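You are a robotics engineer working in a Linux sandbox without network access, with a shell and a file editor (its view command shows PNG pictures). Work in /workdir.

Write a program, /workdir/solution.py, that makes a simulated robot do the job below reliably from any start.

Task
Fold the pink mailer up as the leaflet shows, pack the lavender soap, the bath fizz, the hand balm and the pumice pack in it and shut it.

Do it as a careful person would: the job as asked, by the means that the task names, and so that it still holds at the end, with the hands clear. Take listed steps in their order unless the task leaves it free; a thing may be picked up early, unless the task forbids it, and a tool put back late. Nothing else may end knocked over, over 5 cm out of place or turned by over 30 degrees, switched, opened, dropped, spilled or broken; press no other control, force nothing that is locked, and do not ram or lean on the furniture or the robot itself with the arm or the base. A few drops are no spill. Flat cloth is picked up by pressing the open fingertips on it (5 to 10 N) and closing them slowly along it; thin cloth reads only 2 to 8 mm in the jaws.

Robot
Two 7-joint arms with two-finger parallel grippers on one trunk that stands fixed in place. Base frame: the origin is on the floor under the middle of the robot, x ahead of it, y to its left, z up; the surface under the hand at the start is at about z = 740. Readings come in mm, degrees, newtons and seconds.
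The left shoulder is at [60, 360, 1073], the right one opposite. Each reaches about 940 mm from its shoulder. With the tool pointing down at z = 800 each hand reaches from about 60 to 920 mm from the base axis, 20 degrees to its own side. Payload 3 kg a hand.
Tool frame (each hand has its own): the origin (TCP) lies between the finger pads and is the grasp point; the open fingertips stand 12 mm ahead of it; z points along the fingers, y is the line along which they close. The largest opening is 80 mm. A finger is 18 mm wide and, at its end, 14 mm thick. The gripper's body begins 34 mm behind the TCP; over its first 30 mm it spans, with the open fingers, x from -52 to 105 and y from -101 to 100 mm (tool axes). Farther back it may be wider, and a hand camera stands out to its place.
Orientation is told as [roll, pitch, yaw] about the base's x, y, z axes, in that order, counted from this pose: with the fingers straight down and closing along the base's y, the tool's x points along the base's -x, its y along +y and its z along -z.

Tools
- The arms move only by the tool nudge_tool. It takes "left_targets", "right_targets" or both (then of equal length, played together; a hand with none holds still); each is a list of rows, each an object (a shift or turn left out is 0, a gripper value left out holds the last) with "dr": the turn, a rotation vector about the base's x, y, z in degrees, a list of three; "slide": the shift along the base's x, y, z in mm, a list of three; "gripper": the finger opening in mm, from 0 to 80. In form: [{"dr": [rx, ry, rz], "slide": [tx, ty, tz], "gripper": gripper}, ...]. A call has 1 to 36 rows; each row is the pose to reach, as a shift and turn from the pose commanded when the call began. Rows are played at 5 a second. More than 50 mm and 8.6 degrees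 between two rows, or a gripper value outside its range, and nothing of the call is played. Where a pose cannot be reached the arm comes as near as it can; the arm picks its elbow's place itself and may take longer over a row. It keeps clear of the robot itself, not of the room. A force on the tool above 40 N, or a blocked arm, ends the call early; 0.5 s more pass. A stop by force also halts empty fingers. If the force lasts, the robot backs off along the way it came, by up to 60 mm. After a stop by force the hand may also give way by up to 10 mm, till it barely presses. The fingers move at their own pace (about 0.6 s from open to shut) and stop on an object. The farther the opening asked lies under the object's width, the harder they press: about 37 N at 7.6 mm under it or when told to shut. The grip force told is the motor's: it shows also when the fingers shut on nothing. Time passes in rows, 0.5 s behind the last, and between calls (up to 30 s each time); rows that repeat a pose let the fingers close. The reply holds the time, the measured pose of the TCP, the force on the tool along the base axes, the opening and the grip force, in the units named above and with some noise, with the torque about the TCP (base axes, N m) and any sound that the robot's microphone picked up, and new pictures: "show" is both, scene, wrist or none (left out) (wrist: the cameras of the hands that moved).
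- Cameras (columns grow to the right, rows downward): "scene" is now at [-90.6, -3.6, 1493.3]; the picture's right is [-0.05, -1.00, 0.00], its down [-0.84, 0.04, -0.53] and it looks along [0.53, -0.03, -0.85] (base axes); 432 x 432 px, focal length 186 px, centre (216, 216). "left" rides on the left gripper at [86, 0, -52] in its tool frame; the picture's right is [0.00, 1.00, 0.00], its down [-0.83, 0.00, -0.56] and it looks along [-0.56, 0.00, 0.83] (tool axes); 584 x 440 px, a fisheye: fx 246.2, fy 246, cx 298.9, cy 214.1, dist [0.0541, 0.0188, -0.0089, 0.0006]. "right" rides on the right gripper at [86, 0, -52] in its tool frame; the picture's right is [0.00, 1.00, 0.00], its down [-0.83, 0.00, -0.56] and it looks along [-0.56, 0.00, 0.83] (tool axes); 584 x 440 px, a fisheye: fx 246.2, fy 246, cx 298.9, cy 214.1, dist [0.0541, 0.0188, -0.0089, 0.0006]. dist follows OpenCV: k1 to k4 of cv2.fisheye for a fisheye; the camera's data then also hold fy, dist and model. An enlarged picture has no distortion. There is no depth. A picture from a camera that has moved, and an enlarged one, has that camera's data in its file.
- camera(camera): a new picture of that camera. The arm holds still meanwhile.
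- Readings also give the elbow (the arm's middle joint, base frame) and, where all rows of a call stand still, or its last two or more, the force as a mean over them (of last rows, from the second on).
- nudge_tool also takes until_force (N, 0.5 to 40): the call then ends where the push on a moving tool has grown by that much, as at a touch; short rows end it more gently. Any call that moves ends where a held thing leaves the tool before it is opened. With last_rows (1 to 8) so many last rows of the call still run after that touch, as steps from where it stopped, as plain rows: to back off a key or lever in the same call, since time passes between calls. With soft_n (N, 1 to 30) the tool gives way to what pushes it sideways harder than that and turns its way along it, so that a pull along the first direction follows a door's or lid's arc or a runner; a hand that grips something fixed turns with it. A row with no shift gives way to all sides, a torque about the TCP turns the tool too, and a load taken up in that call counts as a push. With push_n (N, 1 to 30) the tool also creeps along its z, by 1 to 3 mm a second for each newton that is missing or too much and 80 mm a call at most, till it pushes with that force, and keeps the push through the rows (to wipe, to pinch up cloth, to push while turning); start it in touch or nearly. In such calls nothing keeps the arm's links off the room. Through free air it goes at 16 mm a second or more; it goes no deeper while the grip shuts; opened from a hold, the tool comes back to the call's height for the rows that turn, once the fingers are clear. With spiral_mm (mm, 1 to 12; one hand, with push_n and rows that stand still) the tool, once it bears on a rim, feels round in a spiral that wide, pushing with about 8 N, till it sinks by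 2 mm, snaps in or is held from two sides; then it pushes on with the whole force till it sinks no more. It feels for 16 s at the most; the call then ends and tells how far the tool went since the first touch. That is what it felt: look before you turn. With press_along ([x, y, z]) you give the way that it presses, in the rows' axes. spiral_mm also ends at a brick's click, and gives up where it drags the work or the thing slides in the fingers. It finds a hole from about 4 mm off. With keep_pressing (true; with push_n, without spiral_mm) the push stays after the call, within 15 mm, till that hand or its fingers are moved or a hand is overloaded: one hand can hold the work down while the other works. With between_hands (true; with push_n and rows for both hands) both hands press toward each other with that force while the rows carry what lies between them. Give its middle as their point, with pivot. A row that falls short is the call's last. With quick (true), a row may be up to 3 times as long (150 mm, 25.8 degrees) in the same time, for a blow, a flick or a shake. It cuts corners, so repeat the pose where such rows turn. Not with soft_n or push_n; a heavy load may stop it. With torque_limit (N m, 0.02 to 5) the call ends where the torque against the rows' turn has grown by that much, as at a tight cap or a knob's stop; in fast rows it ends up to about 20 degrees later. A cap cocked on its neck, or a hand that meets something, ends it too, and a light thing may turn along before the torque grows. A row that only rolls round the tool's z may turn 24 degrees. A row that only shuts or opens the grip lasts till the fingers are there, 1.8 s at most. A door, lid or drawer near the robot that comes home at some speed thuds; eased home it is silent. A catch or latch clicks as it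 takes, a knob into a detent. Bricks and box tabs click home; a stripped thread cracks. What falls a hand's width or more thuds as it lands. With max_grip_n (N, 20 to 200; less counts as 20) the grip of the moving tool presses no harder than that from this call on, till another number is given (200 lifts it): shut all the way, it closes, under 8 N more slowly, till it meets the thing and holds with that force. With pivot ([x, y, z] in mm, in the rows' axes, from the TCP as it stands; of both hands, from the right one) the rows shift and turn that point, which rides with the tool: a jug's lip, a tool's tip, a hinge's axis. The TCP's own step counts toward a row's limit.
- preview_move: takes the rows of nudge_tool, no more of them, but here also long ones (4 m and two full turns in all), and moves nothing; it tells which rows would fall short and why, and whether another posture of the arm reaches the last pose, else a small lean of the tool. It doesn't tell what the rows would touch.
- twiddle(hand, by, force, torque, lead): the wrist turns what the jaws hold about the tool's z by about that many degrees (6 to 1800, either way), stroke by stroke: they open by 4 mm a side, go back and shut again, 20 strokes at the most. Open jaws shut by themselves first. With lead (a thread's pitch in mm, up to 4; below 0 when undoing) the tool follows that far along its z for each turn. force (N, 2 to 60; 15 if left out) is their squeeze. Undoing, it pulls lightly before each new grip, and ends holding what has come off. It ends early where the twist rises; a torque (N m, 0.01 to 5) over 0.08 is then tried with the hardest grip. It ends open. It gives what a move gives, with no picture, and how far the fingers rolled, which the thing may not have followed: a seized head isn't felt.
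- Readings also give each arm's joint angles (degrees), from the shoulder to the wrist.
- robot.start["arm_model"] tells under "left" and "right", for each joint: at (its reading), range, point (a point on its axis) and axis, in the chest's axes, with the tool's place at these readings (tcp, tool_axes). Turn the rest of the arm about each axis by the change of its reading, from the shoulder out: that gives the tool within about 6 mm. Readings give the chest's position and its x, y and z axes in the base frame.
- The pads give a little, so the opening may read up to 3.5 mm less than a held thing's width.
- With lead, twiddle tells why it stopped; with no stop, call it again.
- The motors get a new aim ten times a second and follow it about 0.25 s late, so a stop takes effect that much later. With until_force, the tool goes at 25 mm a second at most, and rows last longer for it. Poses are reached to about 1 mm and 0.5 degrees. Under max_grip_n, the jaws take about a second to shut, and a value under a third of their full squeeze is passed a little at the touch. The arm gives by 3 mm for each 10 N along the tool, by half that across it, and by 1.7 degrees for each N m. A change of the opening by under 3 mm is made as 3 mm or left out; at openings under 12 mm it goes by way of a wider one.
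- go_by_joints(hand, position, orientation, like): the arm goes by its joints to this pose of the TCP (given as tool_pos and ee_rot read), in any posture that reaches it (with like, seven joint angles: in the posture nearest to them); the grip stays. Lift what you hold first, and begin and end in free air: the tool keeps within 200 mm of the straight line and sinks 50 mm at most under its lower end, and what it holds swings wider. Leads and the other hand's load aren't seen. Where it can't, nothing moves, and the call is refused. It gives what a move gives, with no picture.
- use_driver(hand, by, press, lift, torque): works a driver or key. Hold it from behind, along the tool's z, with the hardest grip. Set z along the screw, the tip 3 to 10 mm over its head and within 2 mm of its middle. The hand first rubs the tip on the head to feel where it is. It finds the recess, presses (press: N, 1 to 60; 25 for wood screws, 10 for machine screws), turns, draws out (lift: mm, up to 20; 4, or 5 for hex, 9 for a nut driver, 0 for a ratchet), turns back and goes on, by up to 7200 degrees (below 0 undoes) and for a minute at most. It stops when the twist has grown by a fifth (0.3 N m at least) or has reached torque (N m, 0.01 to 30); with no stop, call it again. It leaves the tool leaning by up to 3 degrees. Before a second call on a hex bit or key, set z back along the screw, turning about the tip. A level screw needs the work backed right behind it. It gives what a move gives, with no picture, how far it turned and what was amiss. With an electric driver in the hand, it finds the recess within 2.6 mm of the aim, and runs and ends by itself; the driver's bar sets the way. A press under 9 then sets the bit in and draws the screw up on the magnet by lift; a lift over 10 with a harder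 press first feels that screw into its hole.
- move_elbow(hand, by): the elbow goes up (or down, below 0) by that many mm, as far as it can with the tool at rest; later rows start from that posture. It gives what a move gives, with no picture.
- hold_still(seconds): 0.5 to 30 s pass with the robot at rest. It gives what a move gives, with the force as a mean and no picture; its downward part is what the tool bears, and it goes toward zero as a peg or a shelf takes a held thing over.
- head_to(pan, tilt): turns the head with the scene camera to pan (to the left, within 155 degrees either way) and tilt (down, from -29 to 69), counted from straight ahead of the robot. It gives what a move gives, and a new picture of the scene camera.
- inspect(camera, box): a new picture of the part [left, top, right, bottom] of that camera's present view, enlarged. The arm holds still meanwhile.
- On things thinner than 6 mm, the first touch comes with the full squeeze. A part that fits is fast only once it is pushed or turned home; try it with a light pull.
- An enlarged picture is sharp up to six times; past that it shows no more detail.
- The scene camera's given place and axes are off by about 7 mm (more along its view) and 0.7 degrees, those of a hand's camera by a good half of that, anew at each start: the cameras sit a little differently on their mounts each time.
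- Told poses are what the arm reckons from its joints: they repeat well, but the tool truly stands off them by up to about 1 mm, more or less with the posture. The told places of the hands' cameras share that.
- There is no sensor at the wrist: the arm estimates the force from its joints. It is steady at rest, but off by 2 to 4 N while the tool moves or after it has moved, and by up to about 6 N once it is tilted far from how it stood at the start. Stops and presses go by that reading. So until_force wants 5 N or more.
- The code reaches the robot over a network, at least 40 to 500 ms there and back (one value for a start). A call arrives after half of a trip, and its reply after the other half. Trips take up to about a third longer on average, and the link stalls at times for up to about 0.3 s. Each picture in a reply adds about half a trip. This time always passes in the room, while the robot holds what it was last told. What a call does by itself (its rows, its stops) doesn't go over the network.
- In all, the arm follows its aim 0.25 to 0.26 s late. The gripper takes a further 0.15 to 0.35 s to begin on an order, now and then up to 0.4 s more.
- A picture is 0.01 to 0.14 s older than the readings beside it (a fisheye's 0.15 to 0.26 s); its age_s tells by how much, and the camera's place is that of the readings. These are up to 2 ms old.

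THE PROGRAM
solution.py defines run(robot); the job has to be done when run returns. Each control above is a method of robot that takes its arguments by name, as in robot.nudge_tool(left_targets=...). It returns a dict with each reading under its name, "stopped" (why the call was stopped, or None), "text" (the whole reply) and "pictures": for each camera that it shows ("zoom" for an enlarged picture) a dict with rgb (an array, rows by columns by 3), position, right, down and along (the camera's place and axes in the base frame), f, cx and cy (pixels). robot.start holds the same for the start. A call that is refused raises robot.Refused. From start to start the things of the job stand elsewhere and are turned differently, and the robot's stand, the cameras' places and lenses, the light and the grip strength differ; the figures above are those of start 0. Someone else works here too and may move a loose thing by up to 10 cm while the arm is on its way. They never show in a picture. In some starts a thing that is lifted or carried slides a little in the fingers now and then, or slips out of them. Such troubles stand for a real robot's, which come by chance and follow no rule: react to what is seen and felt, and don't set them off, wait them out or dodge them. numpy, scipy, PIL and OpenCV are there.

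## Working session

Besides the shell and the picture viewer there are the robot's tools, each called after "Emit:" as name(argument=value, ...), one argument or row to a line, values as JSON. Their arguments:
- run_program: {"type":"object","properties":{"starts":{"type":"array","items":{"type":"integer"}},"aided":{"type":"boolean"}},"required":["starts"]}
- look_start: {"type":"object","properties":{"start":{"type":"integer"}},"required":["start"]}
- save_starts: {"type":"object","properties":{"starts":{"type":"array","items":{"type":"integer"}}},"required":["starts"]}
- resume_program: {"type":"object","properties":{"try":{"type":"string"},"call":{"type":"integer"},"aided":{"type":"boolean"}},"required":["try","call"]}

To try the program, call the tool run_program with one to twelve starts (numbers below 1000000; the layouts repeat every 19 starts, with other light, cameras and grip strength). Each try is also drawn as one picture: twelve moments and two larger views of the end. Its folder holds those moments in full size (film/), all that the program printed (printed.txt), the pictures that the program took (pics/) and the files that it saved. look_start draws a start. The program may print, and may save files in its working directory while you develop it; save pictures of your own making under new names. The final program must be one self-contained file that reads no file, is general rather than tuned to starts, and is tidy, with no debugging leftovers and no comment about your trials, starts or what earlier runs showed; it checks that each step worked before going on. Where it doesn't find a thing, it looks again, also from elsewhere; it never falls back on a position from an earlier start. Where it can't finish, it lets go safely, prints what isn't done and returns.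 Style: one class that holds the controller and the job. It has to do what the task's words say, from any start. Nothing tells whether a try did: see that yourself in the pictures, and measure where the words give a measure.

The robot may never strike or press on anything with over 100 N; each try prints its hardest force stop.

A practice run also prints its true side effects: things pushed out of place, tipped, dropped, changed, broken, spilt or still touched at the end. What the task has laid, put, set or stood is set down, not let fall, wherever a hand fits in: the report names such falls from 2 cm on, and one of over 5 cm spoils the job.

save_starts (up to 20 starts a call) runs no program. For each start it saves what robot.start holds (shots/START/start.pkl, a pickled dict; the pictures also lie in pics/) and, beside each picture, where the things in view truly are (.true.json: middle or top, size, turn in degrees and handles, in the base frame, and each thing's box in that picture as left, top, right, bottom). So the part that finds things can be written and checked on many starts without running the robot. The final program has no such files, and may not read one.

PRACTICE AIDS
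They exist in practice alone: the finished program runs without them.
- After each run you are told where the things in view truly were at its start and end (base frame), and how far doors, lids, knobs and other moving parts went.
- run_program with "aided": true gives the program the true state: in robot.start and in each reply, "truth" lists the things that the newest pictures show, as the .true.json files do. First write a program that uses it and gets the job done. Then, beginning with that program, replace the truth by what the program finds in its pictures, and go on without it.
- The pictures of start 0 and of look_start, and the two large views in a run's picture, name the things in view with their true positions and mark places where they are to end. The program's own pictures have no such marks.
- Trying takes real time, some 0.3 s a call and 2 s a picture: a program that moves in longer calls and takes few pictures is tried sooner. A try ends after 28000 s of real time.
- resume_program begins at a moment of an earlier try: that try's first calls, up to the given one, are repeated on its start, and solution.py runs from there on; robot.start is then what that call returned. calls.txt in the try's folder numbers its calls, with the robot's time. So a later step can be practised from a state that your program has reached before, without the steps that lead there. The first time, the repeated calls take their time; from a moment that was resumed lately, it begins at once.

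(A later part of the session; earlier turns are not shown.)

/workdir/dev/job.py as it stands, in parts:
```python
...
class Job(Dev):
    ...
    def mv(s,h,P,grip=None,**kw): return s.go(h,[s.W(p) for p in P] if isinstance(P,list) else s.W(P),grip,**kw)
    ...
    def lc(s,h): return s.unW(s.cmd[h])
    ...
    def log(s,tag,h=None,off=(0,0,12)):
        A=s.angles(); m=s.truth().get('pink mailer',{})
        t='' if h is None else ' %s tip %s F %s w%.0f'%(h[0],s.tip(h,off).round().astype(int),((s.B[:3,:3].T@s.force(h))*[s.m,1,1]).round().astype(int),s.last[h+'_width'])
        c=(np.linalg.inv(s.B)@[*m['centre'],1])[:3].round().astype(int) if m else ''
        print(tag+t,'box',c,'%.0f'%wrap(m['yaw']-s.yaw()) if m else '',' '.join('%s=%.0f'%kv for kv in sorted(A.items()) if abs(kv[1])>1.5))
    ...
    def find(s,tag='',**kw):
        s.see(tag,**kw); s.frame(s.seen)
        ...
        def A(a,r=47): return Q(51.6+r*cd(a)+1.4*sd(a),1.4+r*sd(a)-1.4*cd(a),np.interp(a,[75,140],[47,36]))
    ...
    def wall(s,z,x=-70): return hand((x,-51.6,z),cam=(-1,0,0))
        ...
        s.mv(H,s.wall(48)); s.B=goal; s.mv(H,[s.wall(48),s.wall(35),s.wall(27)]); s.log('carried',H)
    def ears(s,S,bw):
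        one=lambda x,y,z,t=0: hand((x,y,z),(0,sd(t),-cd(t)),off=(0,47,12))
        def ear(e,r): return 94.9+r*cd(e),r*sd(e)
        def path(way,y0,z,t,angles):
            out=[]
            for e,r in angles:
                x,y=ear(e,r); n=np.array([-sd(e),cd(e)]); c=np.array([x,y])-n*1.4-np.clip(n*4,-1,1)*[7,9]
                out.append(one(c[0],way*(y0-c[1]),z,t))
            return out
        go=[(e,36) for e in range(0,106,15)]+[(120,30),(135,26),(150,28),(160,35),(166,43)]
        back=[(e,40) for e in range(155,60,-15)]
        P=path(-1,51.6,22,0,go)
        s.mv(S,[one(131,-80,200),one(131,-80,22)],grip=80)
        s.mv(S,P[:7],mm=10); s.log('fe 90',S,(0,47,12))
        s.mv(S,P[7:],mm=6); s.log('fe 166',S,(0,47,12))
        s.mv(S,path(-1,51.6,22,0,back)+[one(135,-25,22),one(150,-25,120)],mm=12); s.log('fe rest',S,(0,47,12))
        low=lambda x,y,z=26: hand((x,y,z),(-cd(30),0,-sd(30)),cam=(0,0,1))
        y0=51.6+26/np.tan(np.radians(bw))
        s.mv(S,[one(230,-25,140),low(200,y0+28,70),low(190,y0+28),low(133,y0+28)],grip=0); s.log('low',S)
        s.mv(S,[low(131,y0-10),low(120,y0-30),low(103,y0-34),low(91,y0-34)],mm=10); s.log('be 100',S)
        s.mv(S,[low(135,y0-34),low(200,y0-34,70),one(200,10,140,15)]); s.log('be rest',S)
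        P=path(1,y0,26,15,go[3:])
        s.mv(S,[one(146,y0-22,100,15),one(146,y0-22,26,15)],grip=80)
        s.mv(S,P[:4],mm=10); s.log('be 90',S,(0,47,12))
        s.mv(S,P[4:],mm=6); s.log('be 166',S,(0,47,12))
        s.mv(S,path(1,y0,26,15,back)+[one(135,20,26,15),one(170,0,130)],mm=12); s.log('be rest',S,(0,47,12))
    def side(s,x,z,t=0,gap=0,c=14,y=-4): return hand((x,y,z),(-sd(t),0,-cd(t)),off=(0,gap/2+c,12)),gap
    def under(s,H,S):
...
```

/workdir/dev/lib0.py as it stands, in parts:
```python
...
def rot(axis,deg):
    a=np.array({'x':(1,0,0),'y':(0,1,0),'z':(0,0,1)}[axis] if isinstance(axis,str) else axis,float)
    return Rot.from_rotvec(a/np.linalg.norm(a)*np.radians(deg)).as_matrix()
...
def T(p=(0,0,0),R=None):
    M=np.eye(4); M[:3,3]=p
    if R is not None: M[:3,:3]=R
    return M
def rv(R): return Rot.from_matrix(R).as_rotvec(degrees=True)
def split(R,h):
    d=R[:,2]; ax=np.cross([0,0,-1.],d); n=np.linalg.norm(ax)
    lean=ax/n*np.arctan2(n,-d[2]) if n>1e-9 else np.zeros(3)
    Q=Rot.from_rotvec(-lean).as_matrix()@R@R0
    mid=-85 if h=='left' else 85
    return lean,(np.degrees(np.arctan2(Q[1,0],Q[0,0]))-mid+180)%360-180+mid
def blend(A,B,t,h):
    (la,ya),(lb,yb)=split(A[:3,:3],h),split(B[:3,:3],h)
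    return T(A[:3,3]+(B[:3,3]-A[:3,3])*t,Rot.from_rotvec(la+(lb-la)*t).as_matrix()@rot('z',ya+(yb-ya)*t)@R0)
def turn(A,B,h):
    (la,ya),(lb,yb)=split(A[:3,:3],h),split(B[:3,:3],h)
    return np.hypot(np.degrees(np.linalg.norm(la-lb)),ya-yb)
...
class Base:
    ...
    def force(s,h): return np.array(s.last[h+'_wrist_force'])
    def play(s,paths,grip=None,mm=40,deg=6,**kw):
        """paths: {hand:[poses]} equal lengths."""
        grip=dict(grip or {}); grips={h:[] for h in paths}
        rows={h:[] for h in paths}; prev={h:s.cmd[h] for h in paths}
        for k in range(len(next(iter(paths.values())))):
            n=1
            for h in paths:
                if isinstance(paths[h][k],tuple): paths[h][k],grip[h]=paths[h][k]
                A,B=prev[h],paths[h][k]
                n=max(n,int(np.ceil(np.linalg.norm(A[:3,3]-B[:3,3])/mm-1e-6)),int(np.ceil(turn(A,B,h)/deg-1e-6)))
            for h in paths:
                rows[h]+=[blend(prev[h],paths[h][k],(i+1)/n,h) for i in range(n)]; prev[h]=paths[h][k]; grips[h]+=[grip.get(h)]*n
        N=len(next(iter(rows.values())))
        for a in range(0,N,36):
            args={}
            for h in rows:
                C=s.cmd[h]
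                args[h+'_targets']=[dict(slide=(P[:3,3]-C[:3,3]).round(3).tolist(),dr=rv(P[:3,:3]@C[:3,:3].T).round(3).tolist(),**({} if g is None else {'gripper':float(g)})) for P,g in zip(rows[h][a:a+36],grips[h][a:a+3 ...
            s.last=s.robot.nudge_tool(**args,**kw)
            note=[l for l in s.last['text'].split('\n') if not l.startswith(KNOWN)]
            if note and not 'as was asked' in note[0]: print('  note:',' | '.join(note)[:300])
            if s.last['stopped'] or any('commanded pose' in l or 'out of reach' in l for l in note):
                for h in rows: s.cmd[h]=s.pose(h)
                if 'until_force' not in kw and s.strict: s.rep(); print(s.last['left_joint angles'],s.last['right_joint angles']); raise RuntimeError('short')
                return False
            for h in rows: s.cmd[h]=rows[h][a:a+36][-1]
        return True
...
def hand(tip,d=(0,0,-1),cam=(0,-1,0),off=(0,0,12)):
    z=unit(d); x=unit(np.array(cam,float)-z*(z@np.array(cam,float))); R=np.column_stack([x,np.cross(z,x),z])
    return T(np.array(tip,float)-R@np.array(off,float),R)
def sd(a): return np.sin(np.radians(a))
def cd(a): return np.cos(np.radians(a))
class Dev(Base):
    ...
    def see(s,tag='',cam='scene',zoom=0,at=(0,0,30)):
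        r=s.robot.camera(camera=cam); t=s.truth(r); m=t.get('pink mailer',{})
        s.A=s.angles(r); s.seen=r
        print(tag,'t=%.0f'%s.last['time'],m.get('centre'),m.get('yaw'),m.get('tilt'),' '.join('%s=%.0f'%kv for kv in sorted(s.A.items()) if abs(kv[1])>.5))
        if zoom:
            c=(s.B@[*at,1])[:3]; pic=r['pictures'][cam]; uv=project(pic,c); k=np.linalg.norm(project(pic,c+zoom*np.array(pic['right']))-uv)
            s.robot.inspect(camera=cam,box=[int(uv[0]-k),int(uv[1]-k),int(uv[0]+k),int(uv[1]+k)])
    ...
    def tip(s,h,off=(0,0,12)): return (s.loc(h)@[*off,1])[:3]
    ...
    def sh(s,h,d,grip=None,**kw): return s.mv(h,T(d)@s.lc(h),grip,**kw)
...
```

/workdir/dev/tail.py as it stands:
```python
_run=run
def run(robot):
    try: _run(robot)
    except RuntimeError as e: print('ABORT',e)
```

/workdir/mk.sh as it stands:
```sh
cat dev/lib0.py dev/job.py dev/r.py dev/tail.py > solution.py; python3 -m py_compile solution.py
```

Emit:
run_program(
  starts=[0,1,2,3],
  aided=true,
)

```text
start 0: the program ran to its end; ended at 17 s after 5 calls; force stops 0; side effects: none; picture: runs/039_start0/film.png
truly, at the start (base frame, mm): pink mailer middle [569.0, 51.0, 741.0], turned 107.0 degrees; lavender soap middle [646.0, 360.0, 749.0], turned -19.0 degrees; pink mailer inside top [565.0, 50.0, 743.0], turned 107.0 degrees; bath fizz middle [756.0, 259.0, 749.0], turned -115.0 degrees; hand balm middle [773.0, -296.0, 749.0], turned -80.0 degrees; pumice pack middle [549.0, -321.0, 749.0], turned 126.0 degrees; pink mailer left inner wall middle [626.0, -132.0, 741.0], turned to -0.0 degrees (shut 90.0, open 0.0); pink mailer right inner wall middle [511.0, 233.0, 741.0], turned to 0.0 degrees (shut 90.0, open 0.0); pink mailer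 right wall top middle [521.0, 203.0, 741.0], turned to -0.0 degrees (shut 90.0, open 0.0); pink mailer right outer wall middle [530.0, 173.0, 741.0], turned to -0.0 degrees (shut 90.0, open 0.0); pink mailer left wall top middle [616.0, -102.0, 741.0], turned to -0.0 degrees (shut 90.0, open 0.0); pink mailer left back ear middle [528.0, -85.0, 741.0], turned to 0.0 degrees (shut 90.0, open 0.0); pink mailer right back ear middle [458.0, 139.0, 741.0], turned to 0.0 degrees (shut 90.0, open 0.0); pink mailer left outer wall middle [607.0, -71.0, 741.0], turned to -0.0 degrees (shut 90.0, open 0.0); pink mailer left lid wing middle [449.0, -100.0, 741.0], turned to 0.0 degrees (shut 90.0, open 0.0); pink mailer right front ear middle [609.0, 187.0, 741.0], turned to -0.0 degrees (shut 90.0, open 0.0)
truly, at the end (base frame, mm): pink mailer middle [569.0, 51.0, 741.0], turned 107.0 degrees; lavender soap middle [646.0, 360.0, 749.0], turned -19.0 degrees; pink mailer inside top [565.0, 50.0, 743.0], turned 107.0 degrees; bath fizz middle [756.0, 259.0, 749.0], turned -115.0 degrees; hand balm middle [773.0, -296.0, 749.0], turned -80.0 degrees; pumice pack middle [549.0, -321.0, 749.0], turned 126.0 degrees; pink mailer right inner wall middle [511.0, 233.0, 741.0], turned to 0.0 degrees (shut 90.0, open 0.0); pink mailer right wall top middle [521.0, 203.0, 741.0], turned to -0.0 degrees (shut 90.0, open 0.0); pink mailer right outer wall middle [530.0, 173.0, 741.0], turned to -0.0 degrees (shut 90.0, open 0.0); pink mailer right back ear middle [458.0, 139.0, 741.0], turned to 0.0 degrees (shut 90.0, open 0.0); pink mailer right front ear middle [609.0, 187.0, 741.0], turned to -0.0 degrees (shut 90.0, open 0.0); pink mailer right lid wing middle [384.0, 106.0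, 741.0], turned to 0.0 degrees (shut 90.0, open 0.0); pink mailer left inner wall middle [626.0, -132.0, 741.0], turned to -0.0 degrees (shut 90.0, open 0.0); pink mailer left wall top middle [616.0, -102.0, 741.0], turned to -0.0 degrees (shut 90.0, open 0.0); pink mailer left back ear middle [528.0, -85.0, 741.0], turned to 0.0 degrees (shut 90.0, open 0.0); pink mailer back wall middle [492.0, 27.0, 741.0], turned to -0.0 degrees (shut 90.0, open 0.0)
truly, parts that move: pink mailer left inner wall turns from 90 (shut) to 0 (open) degrees: -0 at the start, -0 to -0 on the way, -0 at the end; pink mailer right inner wall turns from 90 (shut) to 0 (open) degrees: 0 at the start, 0 to 0 on the way, 0 at the end; pink mailer right wall top turns from 90 (shut) to 0 (open) degrees: -0 at the start, -0 to -0 on the way, -0 at the end; pink mailer right outer wall turns from 90 (shut) to 0 (open) degrees: -0 at the start, -0 to -0 on the way, -0 at the end; pink mailer left wall top turns from 90 (shut) to 0 (open) degrees: -0 at the start, -0 to -0 on the way, -0 at the end; pink mailer left back ear turns from 90 (shut) to 0 (open) degrees: 0 at the start, 0 to 0 on the way, 0 at the end; pink mailer right back ear turns from 90 (shut) to 0 (open) degrees: 0 at the start, 0 to 0 on the way, 0 at the end; pink mailer left outer wall turns from 90 (shut) to 0 (open) degrees: -0 at the start, -0 to -0 on the way, -0 at the end
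wall 10:54:46
hold 10 31.093462467193604
move 5.5 17.466961145401
cam 2.145541191101074
cam 2.6619818210601807
insp 1.6402039527893066 10:55:41

start 1: the program ran to its end; ended at 16 s after 5 calls; force stops 0; side effects: none; picture: runs/039_start1/film.png
truly, at the start (base frame, mm): pink mailer middle [458.0, -13.0, 741.0], turned -99.0 degrees; lavender soap middle [377.0, 383.0, 749.0], turned 70.0 degrees; pink mailer inside top [462.0, -14.0, 743.0], turned -99.0 degrees; bath fizz middle [613.0, 408.0, 749.0], turned -116.0 degrees; hand balm middle [554.0, -239.0, 749.0], turned 6.0 degrees; pumice pack middle [454.0, -289.0, 749.0], turned 140.0 degrees; pink mailer left inner wall middle [488.0, 175.0, 741.0], turned to -0.0 degrees (shut 90.0, open 0.0); pink mailer left wall top middle [483.0, 144.0, 741.0], turned to -0.0 degrees (shut 90.0, open 0.0); pink mailer left outer wall middle [478.0, 112.0, 741.0], turned to -0.0 degrees (shut 90.0, open 0.0); pink mailer right back ear middle [518.0, -142.0, 741.0], turned to 0.0 degrees (shut 90.0, open 0.0); pink mailer right lid wing middle [599.0, -145.0, 741.0], turned to 0.0 degrees (shut 90.0, open 0.0); pink mailer left back ear middle [555.0, 90.0, 741.0], turned to 0.0 degrees (shut 90.0, open 0.0); pink mailer left front ear middle [399.0, 115.0, 741.0], turned to -0.0 degrees (shut 90.0, open 0.0); pink mailer back wall middle [538.0, -26.0, 741.0], turned to -0.0 degrees (shut 90.0, open 0.0); mailer leaflet middle [810.0, -122.0, 873.0], turned -110.0 degrees; pink mailer lid middle [616.0, -39.0, 741.0], turned to -0.0 degrees (shut 90.0, open 0.0)
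truly, at the end (base frame, mm): pink mailer middle [458.0, -13.0, 741.0], turned -99.0 degrees; lavender soap middle [377.0, 383.0, 749.0], turned 70.0 degrees; pink mailer inside top [462.0, -14.0, 743.0], turned -99.0 degrees; bath fizz middle [613.0, 408.0, 749.0], turned -116.0 degrees; hand balm middle [554.0, -239.0, 749.0], turned 6.0 degrees; pumice pack middle [454.0, -289.0, 749.0], turned 140.0 degrees; pink mailer left inner wall middle [488.0, 175.0, 741.0], turned to -0.0 degrees (shut 90.0, open 0.0); pink mailer left wall top middle [483.0, 144.0, 741.0], turned to -0.0 degrees (shut 90.0, open 0.0); pink mailer left outer wall middle [478.0, 112.0, 741.0], turned to -0.0 degrees (shut 90.0, open 0.0); pink mailer left back ear middle [555.0, 90.0, 741.0], turned to 0.0 degrees (shut 90.0, open 0.0); pink mailer left front ear middle [399.0, 115.0, 741.0], turned to -0.0 degrees (shut 90.0, open 0.0); pink mailer right back ear middle [518.0, -142.0, 741.0], turned to 0.0 degrees (shut 90.0, open 0.0); pink mailer right lid wing middle [599.0, -145.0, 741.0], turned to 0.0 degrees (shut 90.0, open 0.0); pink mailer left lid wing middle [633.0, 68.0, 741.0], turned to 0.0 degrees (shut 90.0, open 0.0); pink mailer back wall middle [538.0, -26.0, 741.0], turned to -0.0 degrees (shut 90.0, open 0.0); mailer leaflet middle [810.0, -122.0, 873.0], turned -110.0 degrees
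truly, parts that move: pink mailer left inner wall turns from 90 (shut) to 0 (open) degrees: -0 at the start, -0 to -0 on the way, -0 at the end; pink mailer left wall top turns from 90 (shut) to 0 (open) degrees: -0 at the start, -0 to -0 on the way, -0 at the end; pink mailer left outer wall turns from 90 (shut) to 0 (open) degrees: -0 at the start, -0 to -0 on the way, -0 at the end; pink mailer right back ear turns from 90 (shut) to 0 (open) degrees: 0 at the start, 0 to 0 on the way, 0 at the end; pink mailer right lid wing turns from 90 (shut) to 0 (open) degrees: 0 at the start, 0 to 0 on the way, 0 at the end; pink mailer left back ear turns from 90 (shut) to 0 (open) degrees: 0 at the start, 0 to 0 on the way, 0 at the end; pink mailer left front ear turns from 90 (shut) to 0 (open) degrees: -0 at the start, -0 to -0 on the way, -0 at the end; pink mailer back wall turns from 90 (shut) to 0 (open) degrees: -0 at the start, -0 to -0 on the way, -0 at the end
wall 10:54:46
hold 10 29.687646627426147
move 5.5 16.505459308624268
cam 1.6163744926452637
cam 1.9842822551727295
insp 0.9848477840423584 10:55:37

start 2: the program ran to its end; ended at 18 s after 5 calls; force stops 0; side effects: none; picture: runs/039_start2/film.png
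truly, at the start (base frame, mm): pink mailer middle [485.0, 48.0, 741.0], turned 122.0 degrees; lavender soap middle [521.0, 231.0, 749.0], turned 129.0 degrees; pink mailer inside top [482.0, 46.0, 743.0], turned 122.0 degrees; bath fizz middle [457.0, 378.0, 749.0], turned 69.0 degrees; hand balm middle [441.0, -362.0, 749.0], turned -98.0 degrees; pumice pack middle [623.0, -234.0, 749.0], turned -143.0 degrees; pink mailer right front ear middle [490.0, 189.0, 741.0], turned to -0.0 degrees (shut 90.0, open 0.0); pink mailer right inner wall middle [384.0, 210.0, 741.0], turned to 0.0 degrees (shut 90.0, open 0.0); pink mailer left inner wall middle [587.0, -114.0, 741.0], turned to -0.0 degrees (shut 90.0, open 0.0); pink mailer right wall top middle [400.0, 183.0, 741.0], turned to -0.0 degrees (shut 90.0, open 0.0); pink mailer left wall top middle [570.0, -87.0, 741.0], turned to -0.0 degrees (shut 90.0, open 0.0); pink mailer left back ear middle [481.0, -93.0, 741.0], turned to 0.0 degrees (shut 90.0, open 0.0); pink mailer right outer wall middle [418.0, 156.0, 741.0], turned to -0.0 degrees (shut 90.0, open 0.0); pink mailer left outer wall middle [553.0, -60.0, 741.0], turned to -0.0 degrees (shut 90.0, open 0.0); pink mailer left lid wing middle [408.0, -128.0, 741.0], turned to 0.0 degrees (shut 90.0, open 0.0); pink mailer left front ear middle [615.0, -9.0, 741.0], turned to -0.0 degrees (shut 90.0, open 0.0)
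truly, at the end (base frame, mm): pink mailer middle [485.0, 48.0, 741.0], turned 122.0 degrees; lavender soap middle [521.0, 231.0, 749.0], turned 129.0 degrees; pink mailer inside top [482.0, 46.0, 743.0], turned 122.0 degrees; bath fizz middle [457.0, 378.0, 749.0], turned 69.0 degrees; hand balm middle [441.0, -362.0, 749.0], turned -98.0 degrees; pumice pack middle [623.0, -234.0, 749.0], turned -143.0 degrees; pink mailer right front ear middle [490.0, 189.0, 741.0], turned to -0.0 degrees (shut 90.0, open 0.0); pink mailer right inner wall middle [384.0, 210.0, 741.0], turned to 0.0 degrees (shut 90.0, open 0.0); pink mailer right wall top middle [400.0, 183.0, 741.0], turned to -0.0 degrees (shut 90.0, open 0.0); pink mailer right outer wall middle [418.0, 156.0, 741.0], turned to -0.0 degrees (shut 90.0, open 0.0); pink mailer left inner wall middle [587.0, -114.0, 741.0], turned to -0.0 degrees (shut 90.0, open 0.0); pink mailer left wall top middle [570.0, -87.0, 741.0], turned to -0.0 degrees (shut 90.0, open 0.0); pink mailer left back ear middle [481.0, -93.0, 741.0], turned to 0.0 degrees (shut 90.0, open 0.0); pink mailer front wall middle [553.0, 91.0, 741.0], turned to 0.0 degrees (shut 90.0, open 0.0); pink mailer left outer wall middle [553.0, -60.0, 741.0], turned to -0.0 degrees (shut 90.0, open 0.0); pink mailer right back ear middle [356.0, 105.0, 741.0], turned to 0.0 degrees (shut 90.0, open 0.0)
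truly, parts that move: pink mailer right front ear turns from 90 (shut) to 0 (open) degrees: -0 at the start, -0 to -0 on the way, -0 at the end; pink mailer right inner wall turns from 90 (shut) to 0 (open) degrees: 0 at the start, 0 to 0 on the way, 0 at the end; pink mailer left inner wall turns from 90 (shut) to 0 (open) degrees: -0 at the start, -0 to -0 on the way, -0 at the end; pink mailer right wall top turns from 90 (shut) to 0 (open) degrees: -0 at the start, -0 to -0 on the way, -0 at the end; pink mailer left wall top turns from 90 (shut) to 0 (open) degrees: -0 at the start, -0 to -0 on the way, -0 at the end; pink mailer left back ear turns from 90 (shut) to 0 (open) degrees: 0 at the start, 0 to 0 on the way, 0 at the end; pink mailer right outer wall turns from 90 (shut) to 0 (open) degrees: -0 at the start, -0 to -0 on the way, -0 at the end; pink mailer left outer wall turns from 90 (shut) to 0 (open) degrees: -0 at the start, -0 to -0 on the way, -0 at the end
wall 10:54:45
hold 10 30.344792127609253
move 5.5 16.495247840881348
cam 2.1967122554779053
cam 2.8272948265075684
insp 2.207366466522217 10:55:39

start 3: the program ran to its end; ended at 18 s after 5 calls; force stops 0; side effects: none; picture: runs/039_start3/film.png
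truly, at the start (base frame, mm): pink mailer middle [475.0, -19.0, 741.0], turned -60.0 degrees; lavender soap middle [646.0, 329.0, 749.0], turned 72.0 degrees; pink mailer inside top [479.0, -17.0, 743.0], turned -60.0 degrees; bath fizz middle [508.0, 276.0, 749.0], turned 3.0 degrees; hand balm middle [452.0, -504.0, 749.0], turned 120.0 degrees; pumice pack middle [798.0, -175.0, 749.0], turned -60.0 degrees; pink mailer right wall top middle [555.0, -157.0, 741.0], turned to -0.0 degrees (shut 90.0, open 0.0); pink mailer right inner wall middle [570.0, -185.0, 741.0], turned to -0.0 degrees (shut 90.0, open 0.0); pink mailer right front ear middle [465.0, -160.0, 741.0], turned to -0.0 degrees (shut 90.0, open 0.0); pink mailer right outer wall middle [539.0, -129.0, 741.0], turned to -0.0 degrees (shut 90.0, open 0.0); pink mailer right back ear middle [602.0, -81.0, 741.0], turned to 0.0 degrees (shut 90.0, open 0.0); pink mailer front wall middle [406.0, -58.0, 741.0], turned to 0.0 degrees (shut 90.0, open 0.0); pink mailer back wall middle [546.0, 21.0, 741.0], turned to -0.0 degrees (shut 90.0, open 0.0); pink mailer right lid wing middle [668.0, -33.0, 741.0], turned to 0.0 degrees (shut 90.0, open 0.0); pink mailer left lid wing middle [561.0, 154.0, 741.0], turned to 0.0 degrees (shut 90.0, open 0.0); pink mailer left back ear middle [486.0, 123.0, 741.0], turned to 0.0 degrees (shut 90.0, open 0.0)
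truly, at the end (base frame, mm): pink mailer middle [475.0, -19.0, 741.0], turned -60.0 degrees; lavender soap middle [646.0, 329.0, 749.0], turned 72.0 degrees; pink mailer inside top [479.0, -17.0, 743.0], turned -60.0 degrees; bath fizz middle [508.0, 276.0, 749.0], turned 3.0 degrees; hand balm middle [452.0, -504.0, 749.0], turned 120.0 degrees; pumice pack middle [798.0, -175.0, 749.0], turned -60.0 degrees; pink mailer right wall top middle [555.0, -157.0, 741.0], turned to -0.0 degrees (shut 90.0, open 0.0); pink mailer right inner wall middle [570.0, -185.0, 741.0], turned to -0.0 degrees (shut 90.0, open 0.0); pink mailer right front ear middle [465.0, -160.0, 741.0], turned to -0.0 degrees (shut 90.0, open 0.0); pink mailer right outer wall middle [539.0, -129.0, 741.0], turned to -0.0 degrees (shut 90.0, open 0.0); pink mailer right back ear middle [602.0, -81.0, 741.0], turned to 0.0 degrees (shut 90.0, open 0.0); pink mailer left lid wing middle [561.0, 154.0, 741.0], turned to 0.0 degrees (shut 90.0, open 0.0); pink mailer left back ear middle [486.0, 123.0, 741.0], turned to 0.0 degrees (shut 90.0, open 0.0); pink mailer front wall middle [406.0, -58.0, 741.0], turned to 0.0 degrees (shut 90.0, open 0.0); pink mailer left inner wall middle [381.0, 148.0, 741.0], turned to -0.0 degrees (shut 90.0, open 0.0); pink mailer left wall top middle [396.0, 120.0, 741.0], turned to -0.0 degrees (shut 90.0, open 0.0)
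truly, parts that move: pink mailer right wall top turns from 90 (shut) to 0 (open) degrees: -0 at the start, -0 to -0 on the way, -0 at the end; pink mailer right inner wall turns from 90 (shut) to 0 (open) degrees: -0 at the start, -0 to -0 on the way, -0 at the end; pink mailer right front ear turns from 90 (shut) to 0 (open) degrees: -0 at the start, -0 to -0 on the way, -0 at the end; pink mailer right outer wall turns from 90 (shut) to 0 (open) degrees: -0 at the start, -0 to -0 on the way, -0 at the end; pink mailer right back ear turns from 90 (shut) to 0 (open) degrees: 0 at the start, 0 to 0 on the way, 0 at the end; pink mailer front wall turns from 90 (shut) to 0 (open) degrees: 0 at the start, 0 to 0 on the way, 0 at the end; pink mailer back wall turns from 90 (shut) to 0 (open) degrees: -0 at the start, -0 to -0 on the way, -0 at the end; pink mailer right lid wing turns from 90 (shut) to 0 (open) degrees: 0 at the start, 0 to 0 on the way, 0 at the end
wall 10:54:46
hold 10 28.21479892730713
move 5.5 17.099085807800293
cam 2.1534676551818848
cam 2.6318113803863525
insp 1.8647572994232178 10:55:37
```

```bash
cd /workdir; python3 - <<'EOF'
import re
s=open('dev/job.py').read()
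s=s[:s.index('    def ears(s,S,bw):')]+'''    def one(s,x,y,z,t=0): return hand((x,y,z),(0,sd(t),-cd(t)),off=(0,47,12))
    def low(s,x,y,z=26): return hand((x,y,z),(-cd(30),0,-sd(30)),cam=(0,0,1))
    def sweep(s,way,z,t,angles):
        out=[]
        for e,r in angles:
            n=np.array([-sd(e),cd(e)]); c=np.array([94.9+r*cd(e),r*sd(e)])-n*1.4-np.clip(n*4,-1,1)*[7,9]
            out.append(s.one(c[0],way*(51.6-c[1]),z,t))
        return out
    GO=[(e,36) for e in range(0,106,15)]+[(120,30),(135,26),(150,28),(160,35),(166,43)]
    BACK=[(e,38) for e in range(155,70,-20)]
    def front_ear(s,S):
        s.mv(S,[s.one(131,-80,150),s.one(131,-80,22)],grip=80)
        s.mv(S,s.sweep(-1,22,0,s.GO),mm=12); s.log('fe',S,(0,47,12))
        s.mv(S,s.sweep(-1,22,0,s.BACK)+[s.one(135,-25,22),s.one(150,-25,100)],mm=25); s.log('fe rest',S,(0,47,12))
    def back_ear(s,S,bw):
        y0=51.6+26/np.tan(np.radians(bw)); low=s.low
        s.mv(S,[low(200,y0+28,70),low(190,y0+28),low(133,y0+28)],grip=0,deg=8.5); s.log('low',S)
        s.mv(S,[low(131,y0-10),low(120,y0-30),low(103,y0-34),low(91,y0-34)],mm=12); s.log('be',S)
        s.leave_low(S,y0)
    def leave_low(s,S,y0): s.mv(S,[s.low(135,y0-34),s.low(190,y0-34,70),s.one(150,10,120,10)],deg=8.5); s.log('be rest',S)
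    def back_ear2(s,S):
        s.mv(S,[s.one(146,28,90,15),s.one(146,28,26,15)],grip=80)
        s.mv(S,s.sweep(1,26,15,s.GO[4:]),mm=12); s.log('be2',S,(0,47,12))
        s.mv(S,s.sweep(1,26,15,s.BACK)+[s.one(135,20,26,15),s.one(150,10,100,10)],mm=25); s.log('be2 rest',S,(0,47,12))
    def nip(s,x,y,z,gap=None,t=10):
        P=hand((x,y,z),(0,sd(t),-cd(t)),off=(0,0,12)); return P if gap is None else (P,gap)
    def clamp(s,H,S):
        hinge=T((0,-51.6,1.4)); s.mv(H,hinge@T(R=rot('x',-3))@np.linalg.inv(hinge)@s.wall(27))
        s.mv(S,[s.nip(105,18,90,64),s.nip(105,18,27,64)]); s.log('over',S)
        s.mv(S,[s.nip(102,17,27,44),s.nip(99,14,27,28),s.nip(96,11,27,14),s.nip(96,11,27,14),s.nip(95.5,6,27,14)]); s.log('near',S)
        s.mv(S,s.nip(95,6,27),grip=0,max_grip_n=20); s.log('nip',S)
        for y,z in ((4.5,22),(3,17),(2,13),(1.5,10)):
            s.mv(S,s.nip(95,y,z),mm=3); s.log('down',S)
        s.mv(S,s.nip(95,1.5,s.tip(S)[2]),grip=0,max_grip_n=200); s.log('held',S)
'''+s[s.index('    def side(s,'):]
open('dev/job.py','w').write(s)
s=open('dev/lib0.py').read()
s=s.replace("""                if 'until_force' not in kw and s.strict:""","""                if 'until_force' not in kw and s.strict and 'left the tool' not in s.last['text']:""")
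open('dev/lib0.py','w').write(s)
EOF
cat > dev/r.py <<'EOF'
def run(robot):
    b=Job(robot); b.find('walls'); b.B=T((470,0,740),rot('z',-90))
    b.leave_low('right',58); b.clamp('left','right'); b.see(zoom=110,at=(90,0,40)); b.see(cam='right')
    b.mv('left',b.lc('left'),grip=30); b.sh('left',(0,0,70)); b.see('end',zoom=200)
EOF
sh mk.sh
```

```text
(no output)
```

Emit:
resume_program(
  try="036_start11",
  call=65,
  aided=true,
)

```text
start 11: the program crashed; ended at 175 s after 2 calls; force stops 0; side effects: gift box front is still touched; gift box right back ear is still touched; picture: runs/040_start11/film.png
truly, at the start (base frame, mm): pink mailer middle [482.0, -4.0, 741.0], turned -88.0 degrees; lavender soap middle [384.0, 219.0, 749.0], turned 143.0 degrees; pink mailer inside top [486.0, -4.0, 743.0], turned -88.0 degrees; bath fizz middle [403.0, 371.0, 749.0], turned -88.0 degrees; hand balm middle [430.0, -338.0, 749.0], turned -157.0 degrees; pumice pack middle [571.0, -418.0, 749.0], turned -167.0 degrees; pink mailer right inner wall middle [488.0, -195.0, 741.0], turned to -0.0 degrees (shut 90.0, open 0.0); pink mailer right wall top middle [487.0, -164.0, 741.0], turned to -0.0 degrees (shut 90.0, open 0.0); pink mailer right outer wall middle [486.0, -132.0, 741.0], turned to -0.0 degrees (shut 90.0, open 0.0); pink mailer left inner wall middle [476.0, 187.0, 741.0], turned to -0.0 degrees (shut 90.0, open 0.0); pink mailer left wall top middle [477.0, 156.0, 741.0], turned to -0.0 degrees (shut 90.0, open 0.0); pink mailer right back ear middle [565.0, -119.0, 741.0], turned to 0.0 degrees (shut 90.0, open 0.0); pink mailer right front ear middle [407.0, -124.0, 741.0], turned to -0.0 degrees (shut 90.0, open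 0.0); pink mailer left back ear middle [558.0, 116.0, 741.0], turned to 0.0 degrees (shut 90.0, open 0.0); pink mailer left outer wall middle [478.0, 123.0, 741.0], turned to -0.0 degrees (shut 90.0, open 0.0); pink mailer left lid wing middle [639.0, 109.0, 741.0], turned to 0.0 degrees (shut 90.0, open 0.0)
truly, at the end (base frame, mm): pink mailer middle [471.0, 1.0, 742.0], turned -89.0 degrees; lavender soap middle [479.0, 470.0, 749.0], turned -180.0 degrees; pink mailer inside top [475.0, 1.0, 743.0], turned -89.0 degrees; bath fizz middle [569.0, 470.0, 749.0], turned 0.0 degrees; hand balm middle [481.0, -470.0, 749.0], turned 180.0 degrees; pumice pack middle [571.0, -418.0, 749.0], turned -167.0 degrees; pink mailer right back ear middle [506.0, -84.0, 771.0], turned to 113.8 degrees (shut 90.0, open 0.0); pink mailer right outer wall middle [472.0, -127.0, 742.0], turned to 0.0 degrees (shut 90.0, open 0.0); pink mailer left front ear middle [417.0, 118.0, 769.0], turned to -0.9 degrees (shut 90.0, open 0.0); pink mailer right front ear middle [443.0, -95.0, 769.0], turned to 87.3 degrees (shut 90.0, open 0.0); pink mailer front wall middle [419.0, 0.0, 770.0], turned to 89.8 degrees (shut 90.0, open 0.0); pink mailer left outer wall middle [469.0, 128.0, 742.0], turned to 0.1 degrees (shut 90.0, open 0.0); pink mailer right lid wing middle [544.0, -106.0, 848.0], turned to 0.1 degrees (shut 90.0, open 0.0); pink mailer back wall middle [526.0, 2.0, 770.0], turned to 83.2 degrees (shut 90.0, open 0.0); pink mailer left wall top middle [468.0, 161.0, 742.0], turned to -0.0 degrees (shut 90.0, open 0.0); pink mailer left back ear middle [524.0, 119.0, 769.0], turned to -1.1 degrees (shut 90.0, open 0.0)
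truly, parts that move: pink mailer right inner wall turns from 90 (shut) to 0 (open) degrees: -0 at the start, -0 to -0 on the way, -0 at the end; pink mailer right wall top turns from 90 (shut) to 0 (open) degrees: -0 at the start, -0 to -0 on the way, -0 at the end; pink mailer right outer wall turns from 90 (shut) to 0 (open) degrees: -0 at the start, -0 to -0 on the way, 0 at the end; pink mailer left inner wall turns from 90 (shut) to 0 (open) degrees: -0 at the start, -0 to -0 on the way, -0 at the end; pink mailer left wall top turns from 90 (shut) to 0 (open) degrees: -0 at the start, -0 to -0 on the way, -0 at the end; pink mailer right back ear turns from 90 (shut) to 0 (open) degrees: 0 at the start, 0 to 114.6 on the way, 113.8 at the end; pink mailer right front ear turns from 90 (shut) to 0 (open) degrees: -0 at the start, -0 to 87.3 on the way, 87.3 at the end; pink mailer left back ear turns from 90 (shut) to 0 (open) degrees: 0 at the start, -1.1 to 0 on the way, -1.1 at the end
walls t=174 [471.0, 1.0, 742.0] -89.0 0 bw=83 fw=90 lfe=-1 rbe=114 rfe=87
Traceback (most recent call last):
  File "solution.py", line 269, in run
    try: _run(robot)
         ~~~~^^^^^^^
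  File "solution.py", line 265, in run
    b.leave_low('right',58); b.clamp('left','right'); b.see(zoom=110,at=(90,0,40)); b.see(cam='right')
    ~~~~~~~~~~~^^^^^^^^^^^^
  File "solution.py", line 236, in leave_low
    def leave_low(s,S,y0): s.mv(S,[s.low(135,y0-34),s.low(190,y0-34,70),s.one(150,10,120,10)],deg=8.5); s.log('be rest',S)
                           ~~~~^^^^^^^^^^^^^^^^^^^^^^^^^^^^^^^^^^^^^^^^^^^^^^^^^^^^^^^^^^^^^^^^^^^^^^^
  File "solution.py", line 127, in mv
    def mv(s,h,P,grip=None,**kw): return s.go(h,[s.W(p) for p in P] if isinstance(P,list) else s.W(P),grip,**kw)
                                         ~~~~^^^^^^^^^^^^^^^^^^^^^^^^^^^^^^^^^^^^^^^^^^^^^^^^^^^^^^^^^^^^^^^^^^^
  File "solution.py", line 61, in go
    return s.play({h:P if isinstance(P,list) else [P]},{h:grip} if grip is not None else None,**kw)
           ~~~~~~^^^^^^^^^^^^^^^^^^^^^^^^^^^^^^^^^^^^^^^^^^^^^^^^^^^^^^^^^^^^^^^^^^^^^^^^^^^^^^^^^^
  File "solution.py", line 51, in play
    s.last=s.robot.nudge_tool(**args,**kw)
           ~~~~~~~~~~~~~~~~~~^^^^^^^^^^^^^
Refused: row 5 steps farther than a row can; nothing moved
```

```bash
cd /workdir; python3 - <<'EOF'
s=open('dev/lib0.py').read()
s=s.replace("""                n=max(n,int(np.ceil(np.linalg.norm(A[:3,3]-B[:3,3])/mm-1e-6)),int(np.ceil(turn(A,B,h)/deg-1e-6)))
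""","""                n=max(n,int(np.ceil(np.linalg.norm(A[:3,3]-B[:3,3])/mm-1e-6)),int(np.ceil(turn(A,B,h)/deg-1e-6)))
""")
s=s.replace("""    (la,ya),(lb,yb)=split(A[:3,:3],h),split(B[:3,:3],h)
    return np.hypot(np.degrees(np.linalg.norm(la-lb)),ya-yb)""","""    R=[blend(A,B,t,h)[:3,:3] for t in np.linspace(0,1,9)]
    return 8*max(np.linalg.norm(rv(b@a.T)) for a,b in zip(R,R[1:]))""")
s=s.replace("def play(s,paths,grip=None,mm=40,deg=6,**kw)","def play(s,paths,grip=None,mm=45,deg=8,**kw)")
open('dev/lib0.py','w').write(s)
s=open('dev/job.py').read()
s=s.replace(",deg=8.5","")
open('dev/job.py','w').write(s)
EOF
cat > dev/mock.py <<'EOF'
"""Dry run of solution.py: kinematic only; checks row limits and counts time."""
import sys,pickle,runpy,copy,json,numpy as np,io,contextlib
from scipy.spatial.transform import Rotation as Rot
R0=np.diag([-1.,1,-1])
class Refused(Exception): pass
class Mock:
    Refused=Refused
    def __init__(s,yaw=-90,c=(470,0)):
        s.start=pickle.load(open('shots/11/start.pkl','rb')); s.t=0; s.calls=0
        s.start['truth']=[dict(name='pink mailer',centre=[*c,741],yaw=yaw,tilt=0)]+[dict(name=n,centre=[x,y,749],yaw=0) for n,x,y in (('lavender soap',480,470),('bath fizz',570,470),('hand balm',480,-470),('pumice pack',570,-420))]
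        s.r=dict(s.start); s.r['stopped']=None; s.r['text']='time'
    def out(s): s.calls+=1; s.r['time']=s.t; return dict(s.r)
    def nudge_tool(s,**k):
        n=0; f=3 if k.get('quick') else 1
        for h in ('left','right'):
            rows=k.get(h+'_targets')
            if not rows: continue
            assert 1<=len(rows)<=36; n=len(rows); p,R=np.zeros(3),Rot.identity()
            for i,r in enumerate(rows):
                q,Q=np.array(r['slide']),Rot.from_rotvec(r['dr'],degrees=True)
                if np.linalg.norm(q-p)>50*f or np.degrees((Q*R.inv()).magnitude())>8.6*f: raise Refused('row %d %s %s'%(i,q-p,np.degrees((Q*R.inv()).magnitude())))
                p,R=q,Q
                if 'gripper' in r: assert 0<=r['gripper']<=80; s.r[h+'_width']=max(r['gripper'],3)
            s.r[h+'_tool_pos']=(s.r[h+'_tool_pos']+p).round(2).tolist()
            s.r[h+'_ee_rot']=(R*Rot.from_euler('xyz',s.r[h+'_ee_rot'],degrees=True)).as_euler('xyz',degrees=True).tolist()
        s.t+=.2*n+.8; return s.out()
    def camera(s,camera): s.t+=.5; return s.out()
    def inspect(s,camera,box): s.t+=.5; return s.out()
    def hold_still(s,seconds): s.t+=seconds; return s.out()
    def __getattr__(s,n): return lambda **k: s.out()
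m=Mock(*map(float,sys.argv[1:2]))
buf=io.StringIO()
with contextlib.redirect_stdout(buf): runpy.run_path('solution.py')['run'](m)
print('mock ok: %d calls, %.0f s'%(m.calls,m.t))
EOF
sh mk.sh; python3 dev/mock.py
```

```text
mock ok: 18 calls, 26 s
```

Emit:
resume_program(
  try="036_start11",
  call=65,
  aided=true,
)

```text
start 11: the program ran to its end; ended at 198 s after 18 calls; force stops 0; side effects: gift box right front ear is still touched; gift box right back ear is still touched; picture: runs/041_start11/film.png
truly, at the start (base frame, mm): pink mailer middle [482.0, -4.0, 741.0], turned -88.0 degrees; lavender soap middle [384.0, 219.0, 749.0], turned 143.0 degrees; pink mailer inside top [486.0, -4.0, 743.0], turned -88.0 degrees; bath fizz middle [403.0, 371.0, 749.0], turned -88.0 degrees; hand balm middle [430.0, -338.0, 749.0], turned -157.0 degrees; pumice pack middle [571.0, -418.0, 749.0], turned -167.0 degrees; pink mailer right inner wall middle [488.0, -195.0, 741.0], turned to -0.0 degrees (shut 90.0, open 0.0); pink mailer right wall top middle [487.0, -164.0, 741.0], turned to -0.0 degrees (shut 90.0, open 0.0); pink mailer right outer wall middle [486.0, -132.0, 741.0], turned to -0.0 degrees (shut 90.0, open 0.0); pink mailer left inner wall middle [476.0, 187.0, 741.0], turned to -0.0 degrees (shut 90.0, open 0.0); pink mailer left wall top middle [477.0, 156.0, 741.0], turned to -0.0 degrees (shut 90.0, open 0.0); pink mailer right back ear middle [565.0, -119.0, 741.0], turned to 0.0 degrees (shut 90.0, open 0.0); pink mailer right front ear middle [407.0, -124.0, 741.0], turned to -0.0 degrees (shut 90.0, open 0.0); pink mailer left back ear middle [558.0, 116.0, 741.0], turned to 0.0 degrees (shut 90.0, open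 0.0); pink mailer left outer wall middle [478.0, 123.0, 741.0], turned to -0.0 degrees (shut 90.0, open 0.0); pink mailer left lid wing middle [639.0, 109.0, 741.0], turned to 0.0 degrees (shut 90.0, open 0.0)
truly, at the end (base frame, mm): pink mailer middle [468.0, 0.0, 742.0], turned -91.0 degrees; lavender soap middle [479.0, 470.0, 749.0], turned -180.0 degrees; pink mailer inside top [472.0, 0.0, 743.0], turned -91.0 degrees; bath fizz middle [569.0, 470.0, 749.0], turned 0.0 degrees; hand balm middle [481.0, -470.0, 749.0], turned 180.0 degrees; pumice pack middle [571.0, -418.0, 749.0], turned -167.0 degrees; pink mailer right front ear middle [439.0, -94.0, 768.0], turned to 91.6 degrees (shut 90.0, open 0.0); pink mailer right back ear middle [503.0, -95.0, 773.0], turned to 91.7 degrees (shut 90.0, open 0.0); pink mailer right outer wall middle [467.0, -128.0, 742.0], turned to 0.0 degrees (shut 90.0, open 0.0); pink mailer right wall top middle [466.0, -160.0, 742.0], turned to -0.0 degrees (shut 90.0, open 0.0); pink mailer left front ear middle [419.0, 118.0, 769.0], turned to -0.9 degrees (shut 90.0, open 0.0); pink mailer right inner wall middle [466.0, -191.0, 742.0], turned to -0.0 degrees (shut 90.0, open 0.0); pink mailer front wall middle [418.0, 0.0, 770.0], turned to 92.6 degrees (shut 90.0, open 0.0); pink mailer back wall middle [526.0, -1.0, 770.0], turned to 77.1 degrees (shut 90.0, open 0.0); pink mailer left outer wall middle [469.0, 127.0, 742.0], turned to 0.3 degrees (shut 90.0, open 0.0); pink mailer left lid wing middle [552.0, 107.0, 845.0], turned to 0.1 degrees (shut 90.0, open 0.0)
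truly, parts that move: pink mailer right inner wall turns from 90 (shut) to 0 (open) degrees: -0 at the start, -0 to -0 on the way, -0 at the end; pink mailer right wall top turns from 90 (shut) to 0 (open) degrees: -0 at the start, -0 to -0 on the way, -0 at the end; pink mailer right outer wall turns from 90 (shut) to 0 (open) degrees: -0 at the start, -0 to -0 on the way, 0 at the end; pink mailer left inner wall turns from 90 (shut) to 0 (open) degrees: -0 at the start, -0 to -0 on the way, -0 at the end; pink mailer left wall top turns from 90 (shut) to 0 (open) degrees: -0 at the start, -0 to -0 on the way, -0 at the end; pink mailer right back ear turns from 90 (shut) to 0 (open) degrees: 0 at the start, 0 to 114.6 on the way, 91.7 at the end; pink mailer right front ear turns from 90 (shut) to 0 (open) degrees: -0 at the start, -0 to 92.6 on the way, 91.6 at the end; pink mailer left back ear turns from 90 (shut) to 0 (open) degrees: 0 at the start, -1.1 to 0 on the way, -1.1 at the end
walls t=174 [471.0, 1.0, 742.0] -89.0 0 bw=83 fw=90 lfe=-1 rbe=114 rfe=87
be rest r tip [197  10 120] F [-1  0  0] w0 box [0 0 2] 0 bw=75 fw=90
over r tip [105  17  26] F [0 1 0] w64 box [1 0 2] 0 fw=93 rbe=59 rfe=87
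near r tip [95  5 27] F [0 0 0] w20 box [1 0 2] 0 fw=93 rbe=81 rfe=87
nip r tip [95  5 27] F [ 2  0 -1] w3 box [1 1 2] 0 fw=93 rbe=92 rfe=92
down r tip [95  6 27] F [ 3  1 12] w3 box [1 1 1] 0 fw=93 rbe=92 rfe=92
down r tip [95  5 26] F [ 5  4 23] w3 box [1 1 1] 0 fw=93 rbe=92 rfe=92
down r tip [94  5 23] F [ 7  1 26] w3 box [1 1 1] 0 bw=77 fw=93 rbe=92 rfe=92
down r tip [94  5 23] F [ 5  3 33] w3 box [1 1 1] 0 bw=77 fw=93 rbe=92 rfe=92
held r tip [95  2 23] F [2 5 0] w3 box [ 1 -1  2] -1 bw=77 fw=93 rbe=93 rfe=92
 t=192 [469.0, -1.0, 742.0] -91.0 0 bw=77 fw=93 lfe=-1 rbe=93 rfe=92
 t=192 [469.0, -1.0, 742.0] -91.0 0 bw=77 fw=93 lfe=-1 rbe=93 rfe=93
end t=197 [468.0, 0.0, 742.0] -91.0 0 bw=77 fw=93 lfe=-1 rbe=92 rfe=92
```

```bash
cd /workdir; python3 - <<'EOF'
s=open('dev/job.py').read()
a=s.index("        s.mv(S,[s.nip(105,18,90,64)"); b=s.index("    def side(s,")
s=s[:a]+'''        s.mv(S,[s.nip(105,20,90,64),s.nip(105,20,36,64),s.nip(99,18,36,44),s.nip(92,14,36,26),s.nip(84,12,36,13),s.nip(82,12,36,13),s.nip(82,12,36,13)]); s.log('near',S)
        s.mv(S,[s.nip(82,3.5,22),s.nip(85,2,18),s.nip(88,1.5,16)],mm=5); s.log('down',S)
        s.mv(S,s.nip(88,1.5,16),grip=0,max_grip_n=200); s.log('nip',S)
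        s.mv(S,s.nip(95,1.5,16),mm=4); s.log('held',S)
'''+s[b:]
open('dev/job.py','w').write(s)
EOF
cat > dev/r.py <<'EOF'
def run(robot):
    b=Job(robot); b.find('walls'); b.B=T((470,0,740),rot('z',-90))
    b.leave_low('right',58); b.clamp('left','right'); b.see()
    b.mv('left',b.lc('left'),grip=30); b.sh('left',(0,0,70)); b.see('end')
    b.m=-1; b.front_ear('left'); b.back_ear('left',90); b.back_ear2('left'); b.see('ears',zoom=200)
EOF
sh mk.sh; python3 dev/mock.py
```

```text
mock ok: 22 calls, 52 s
```

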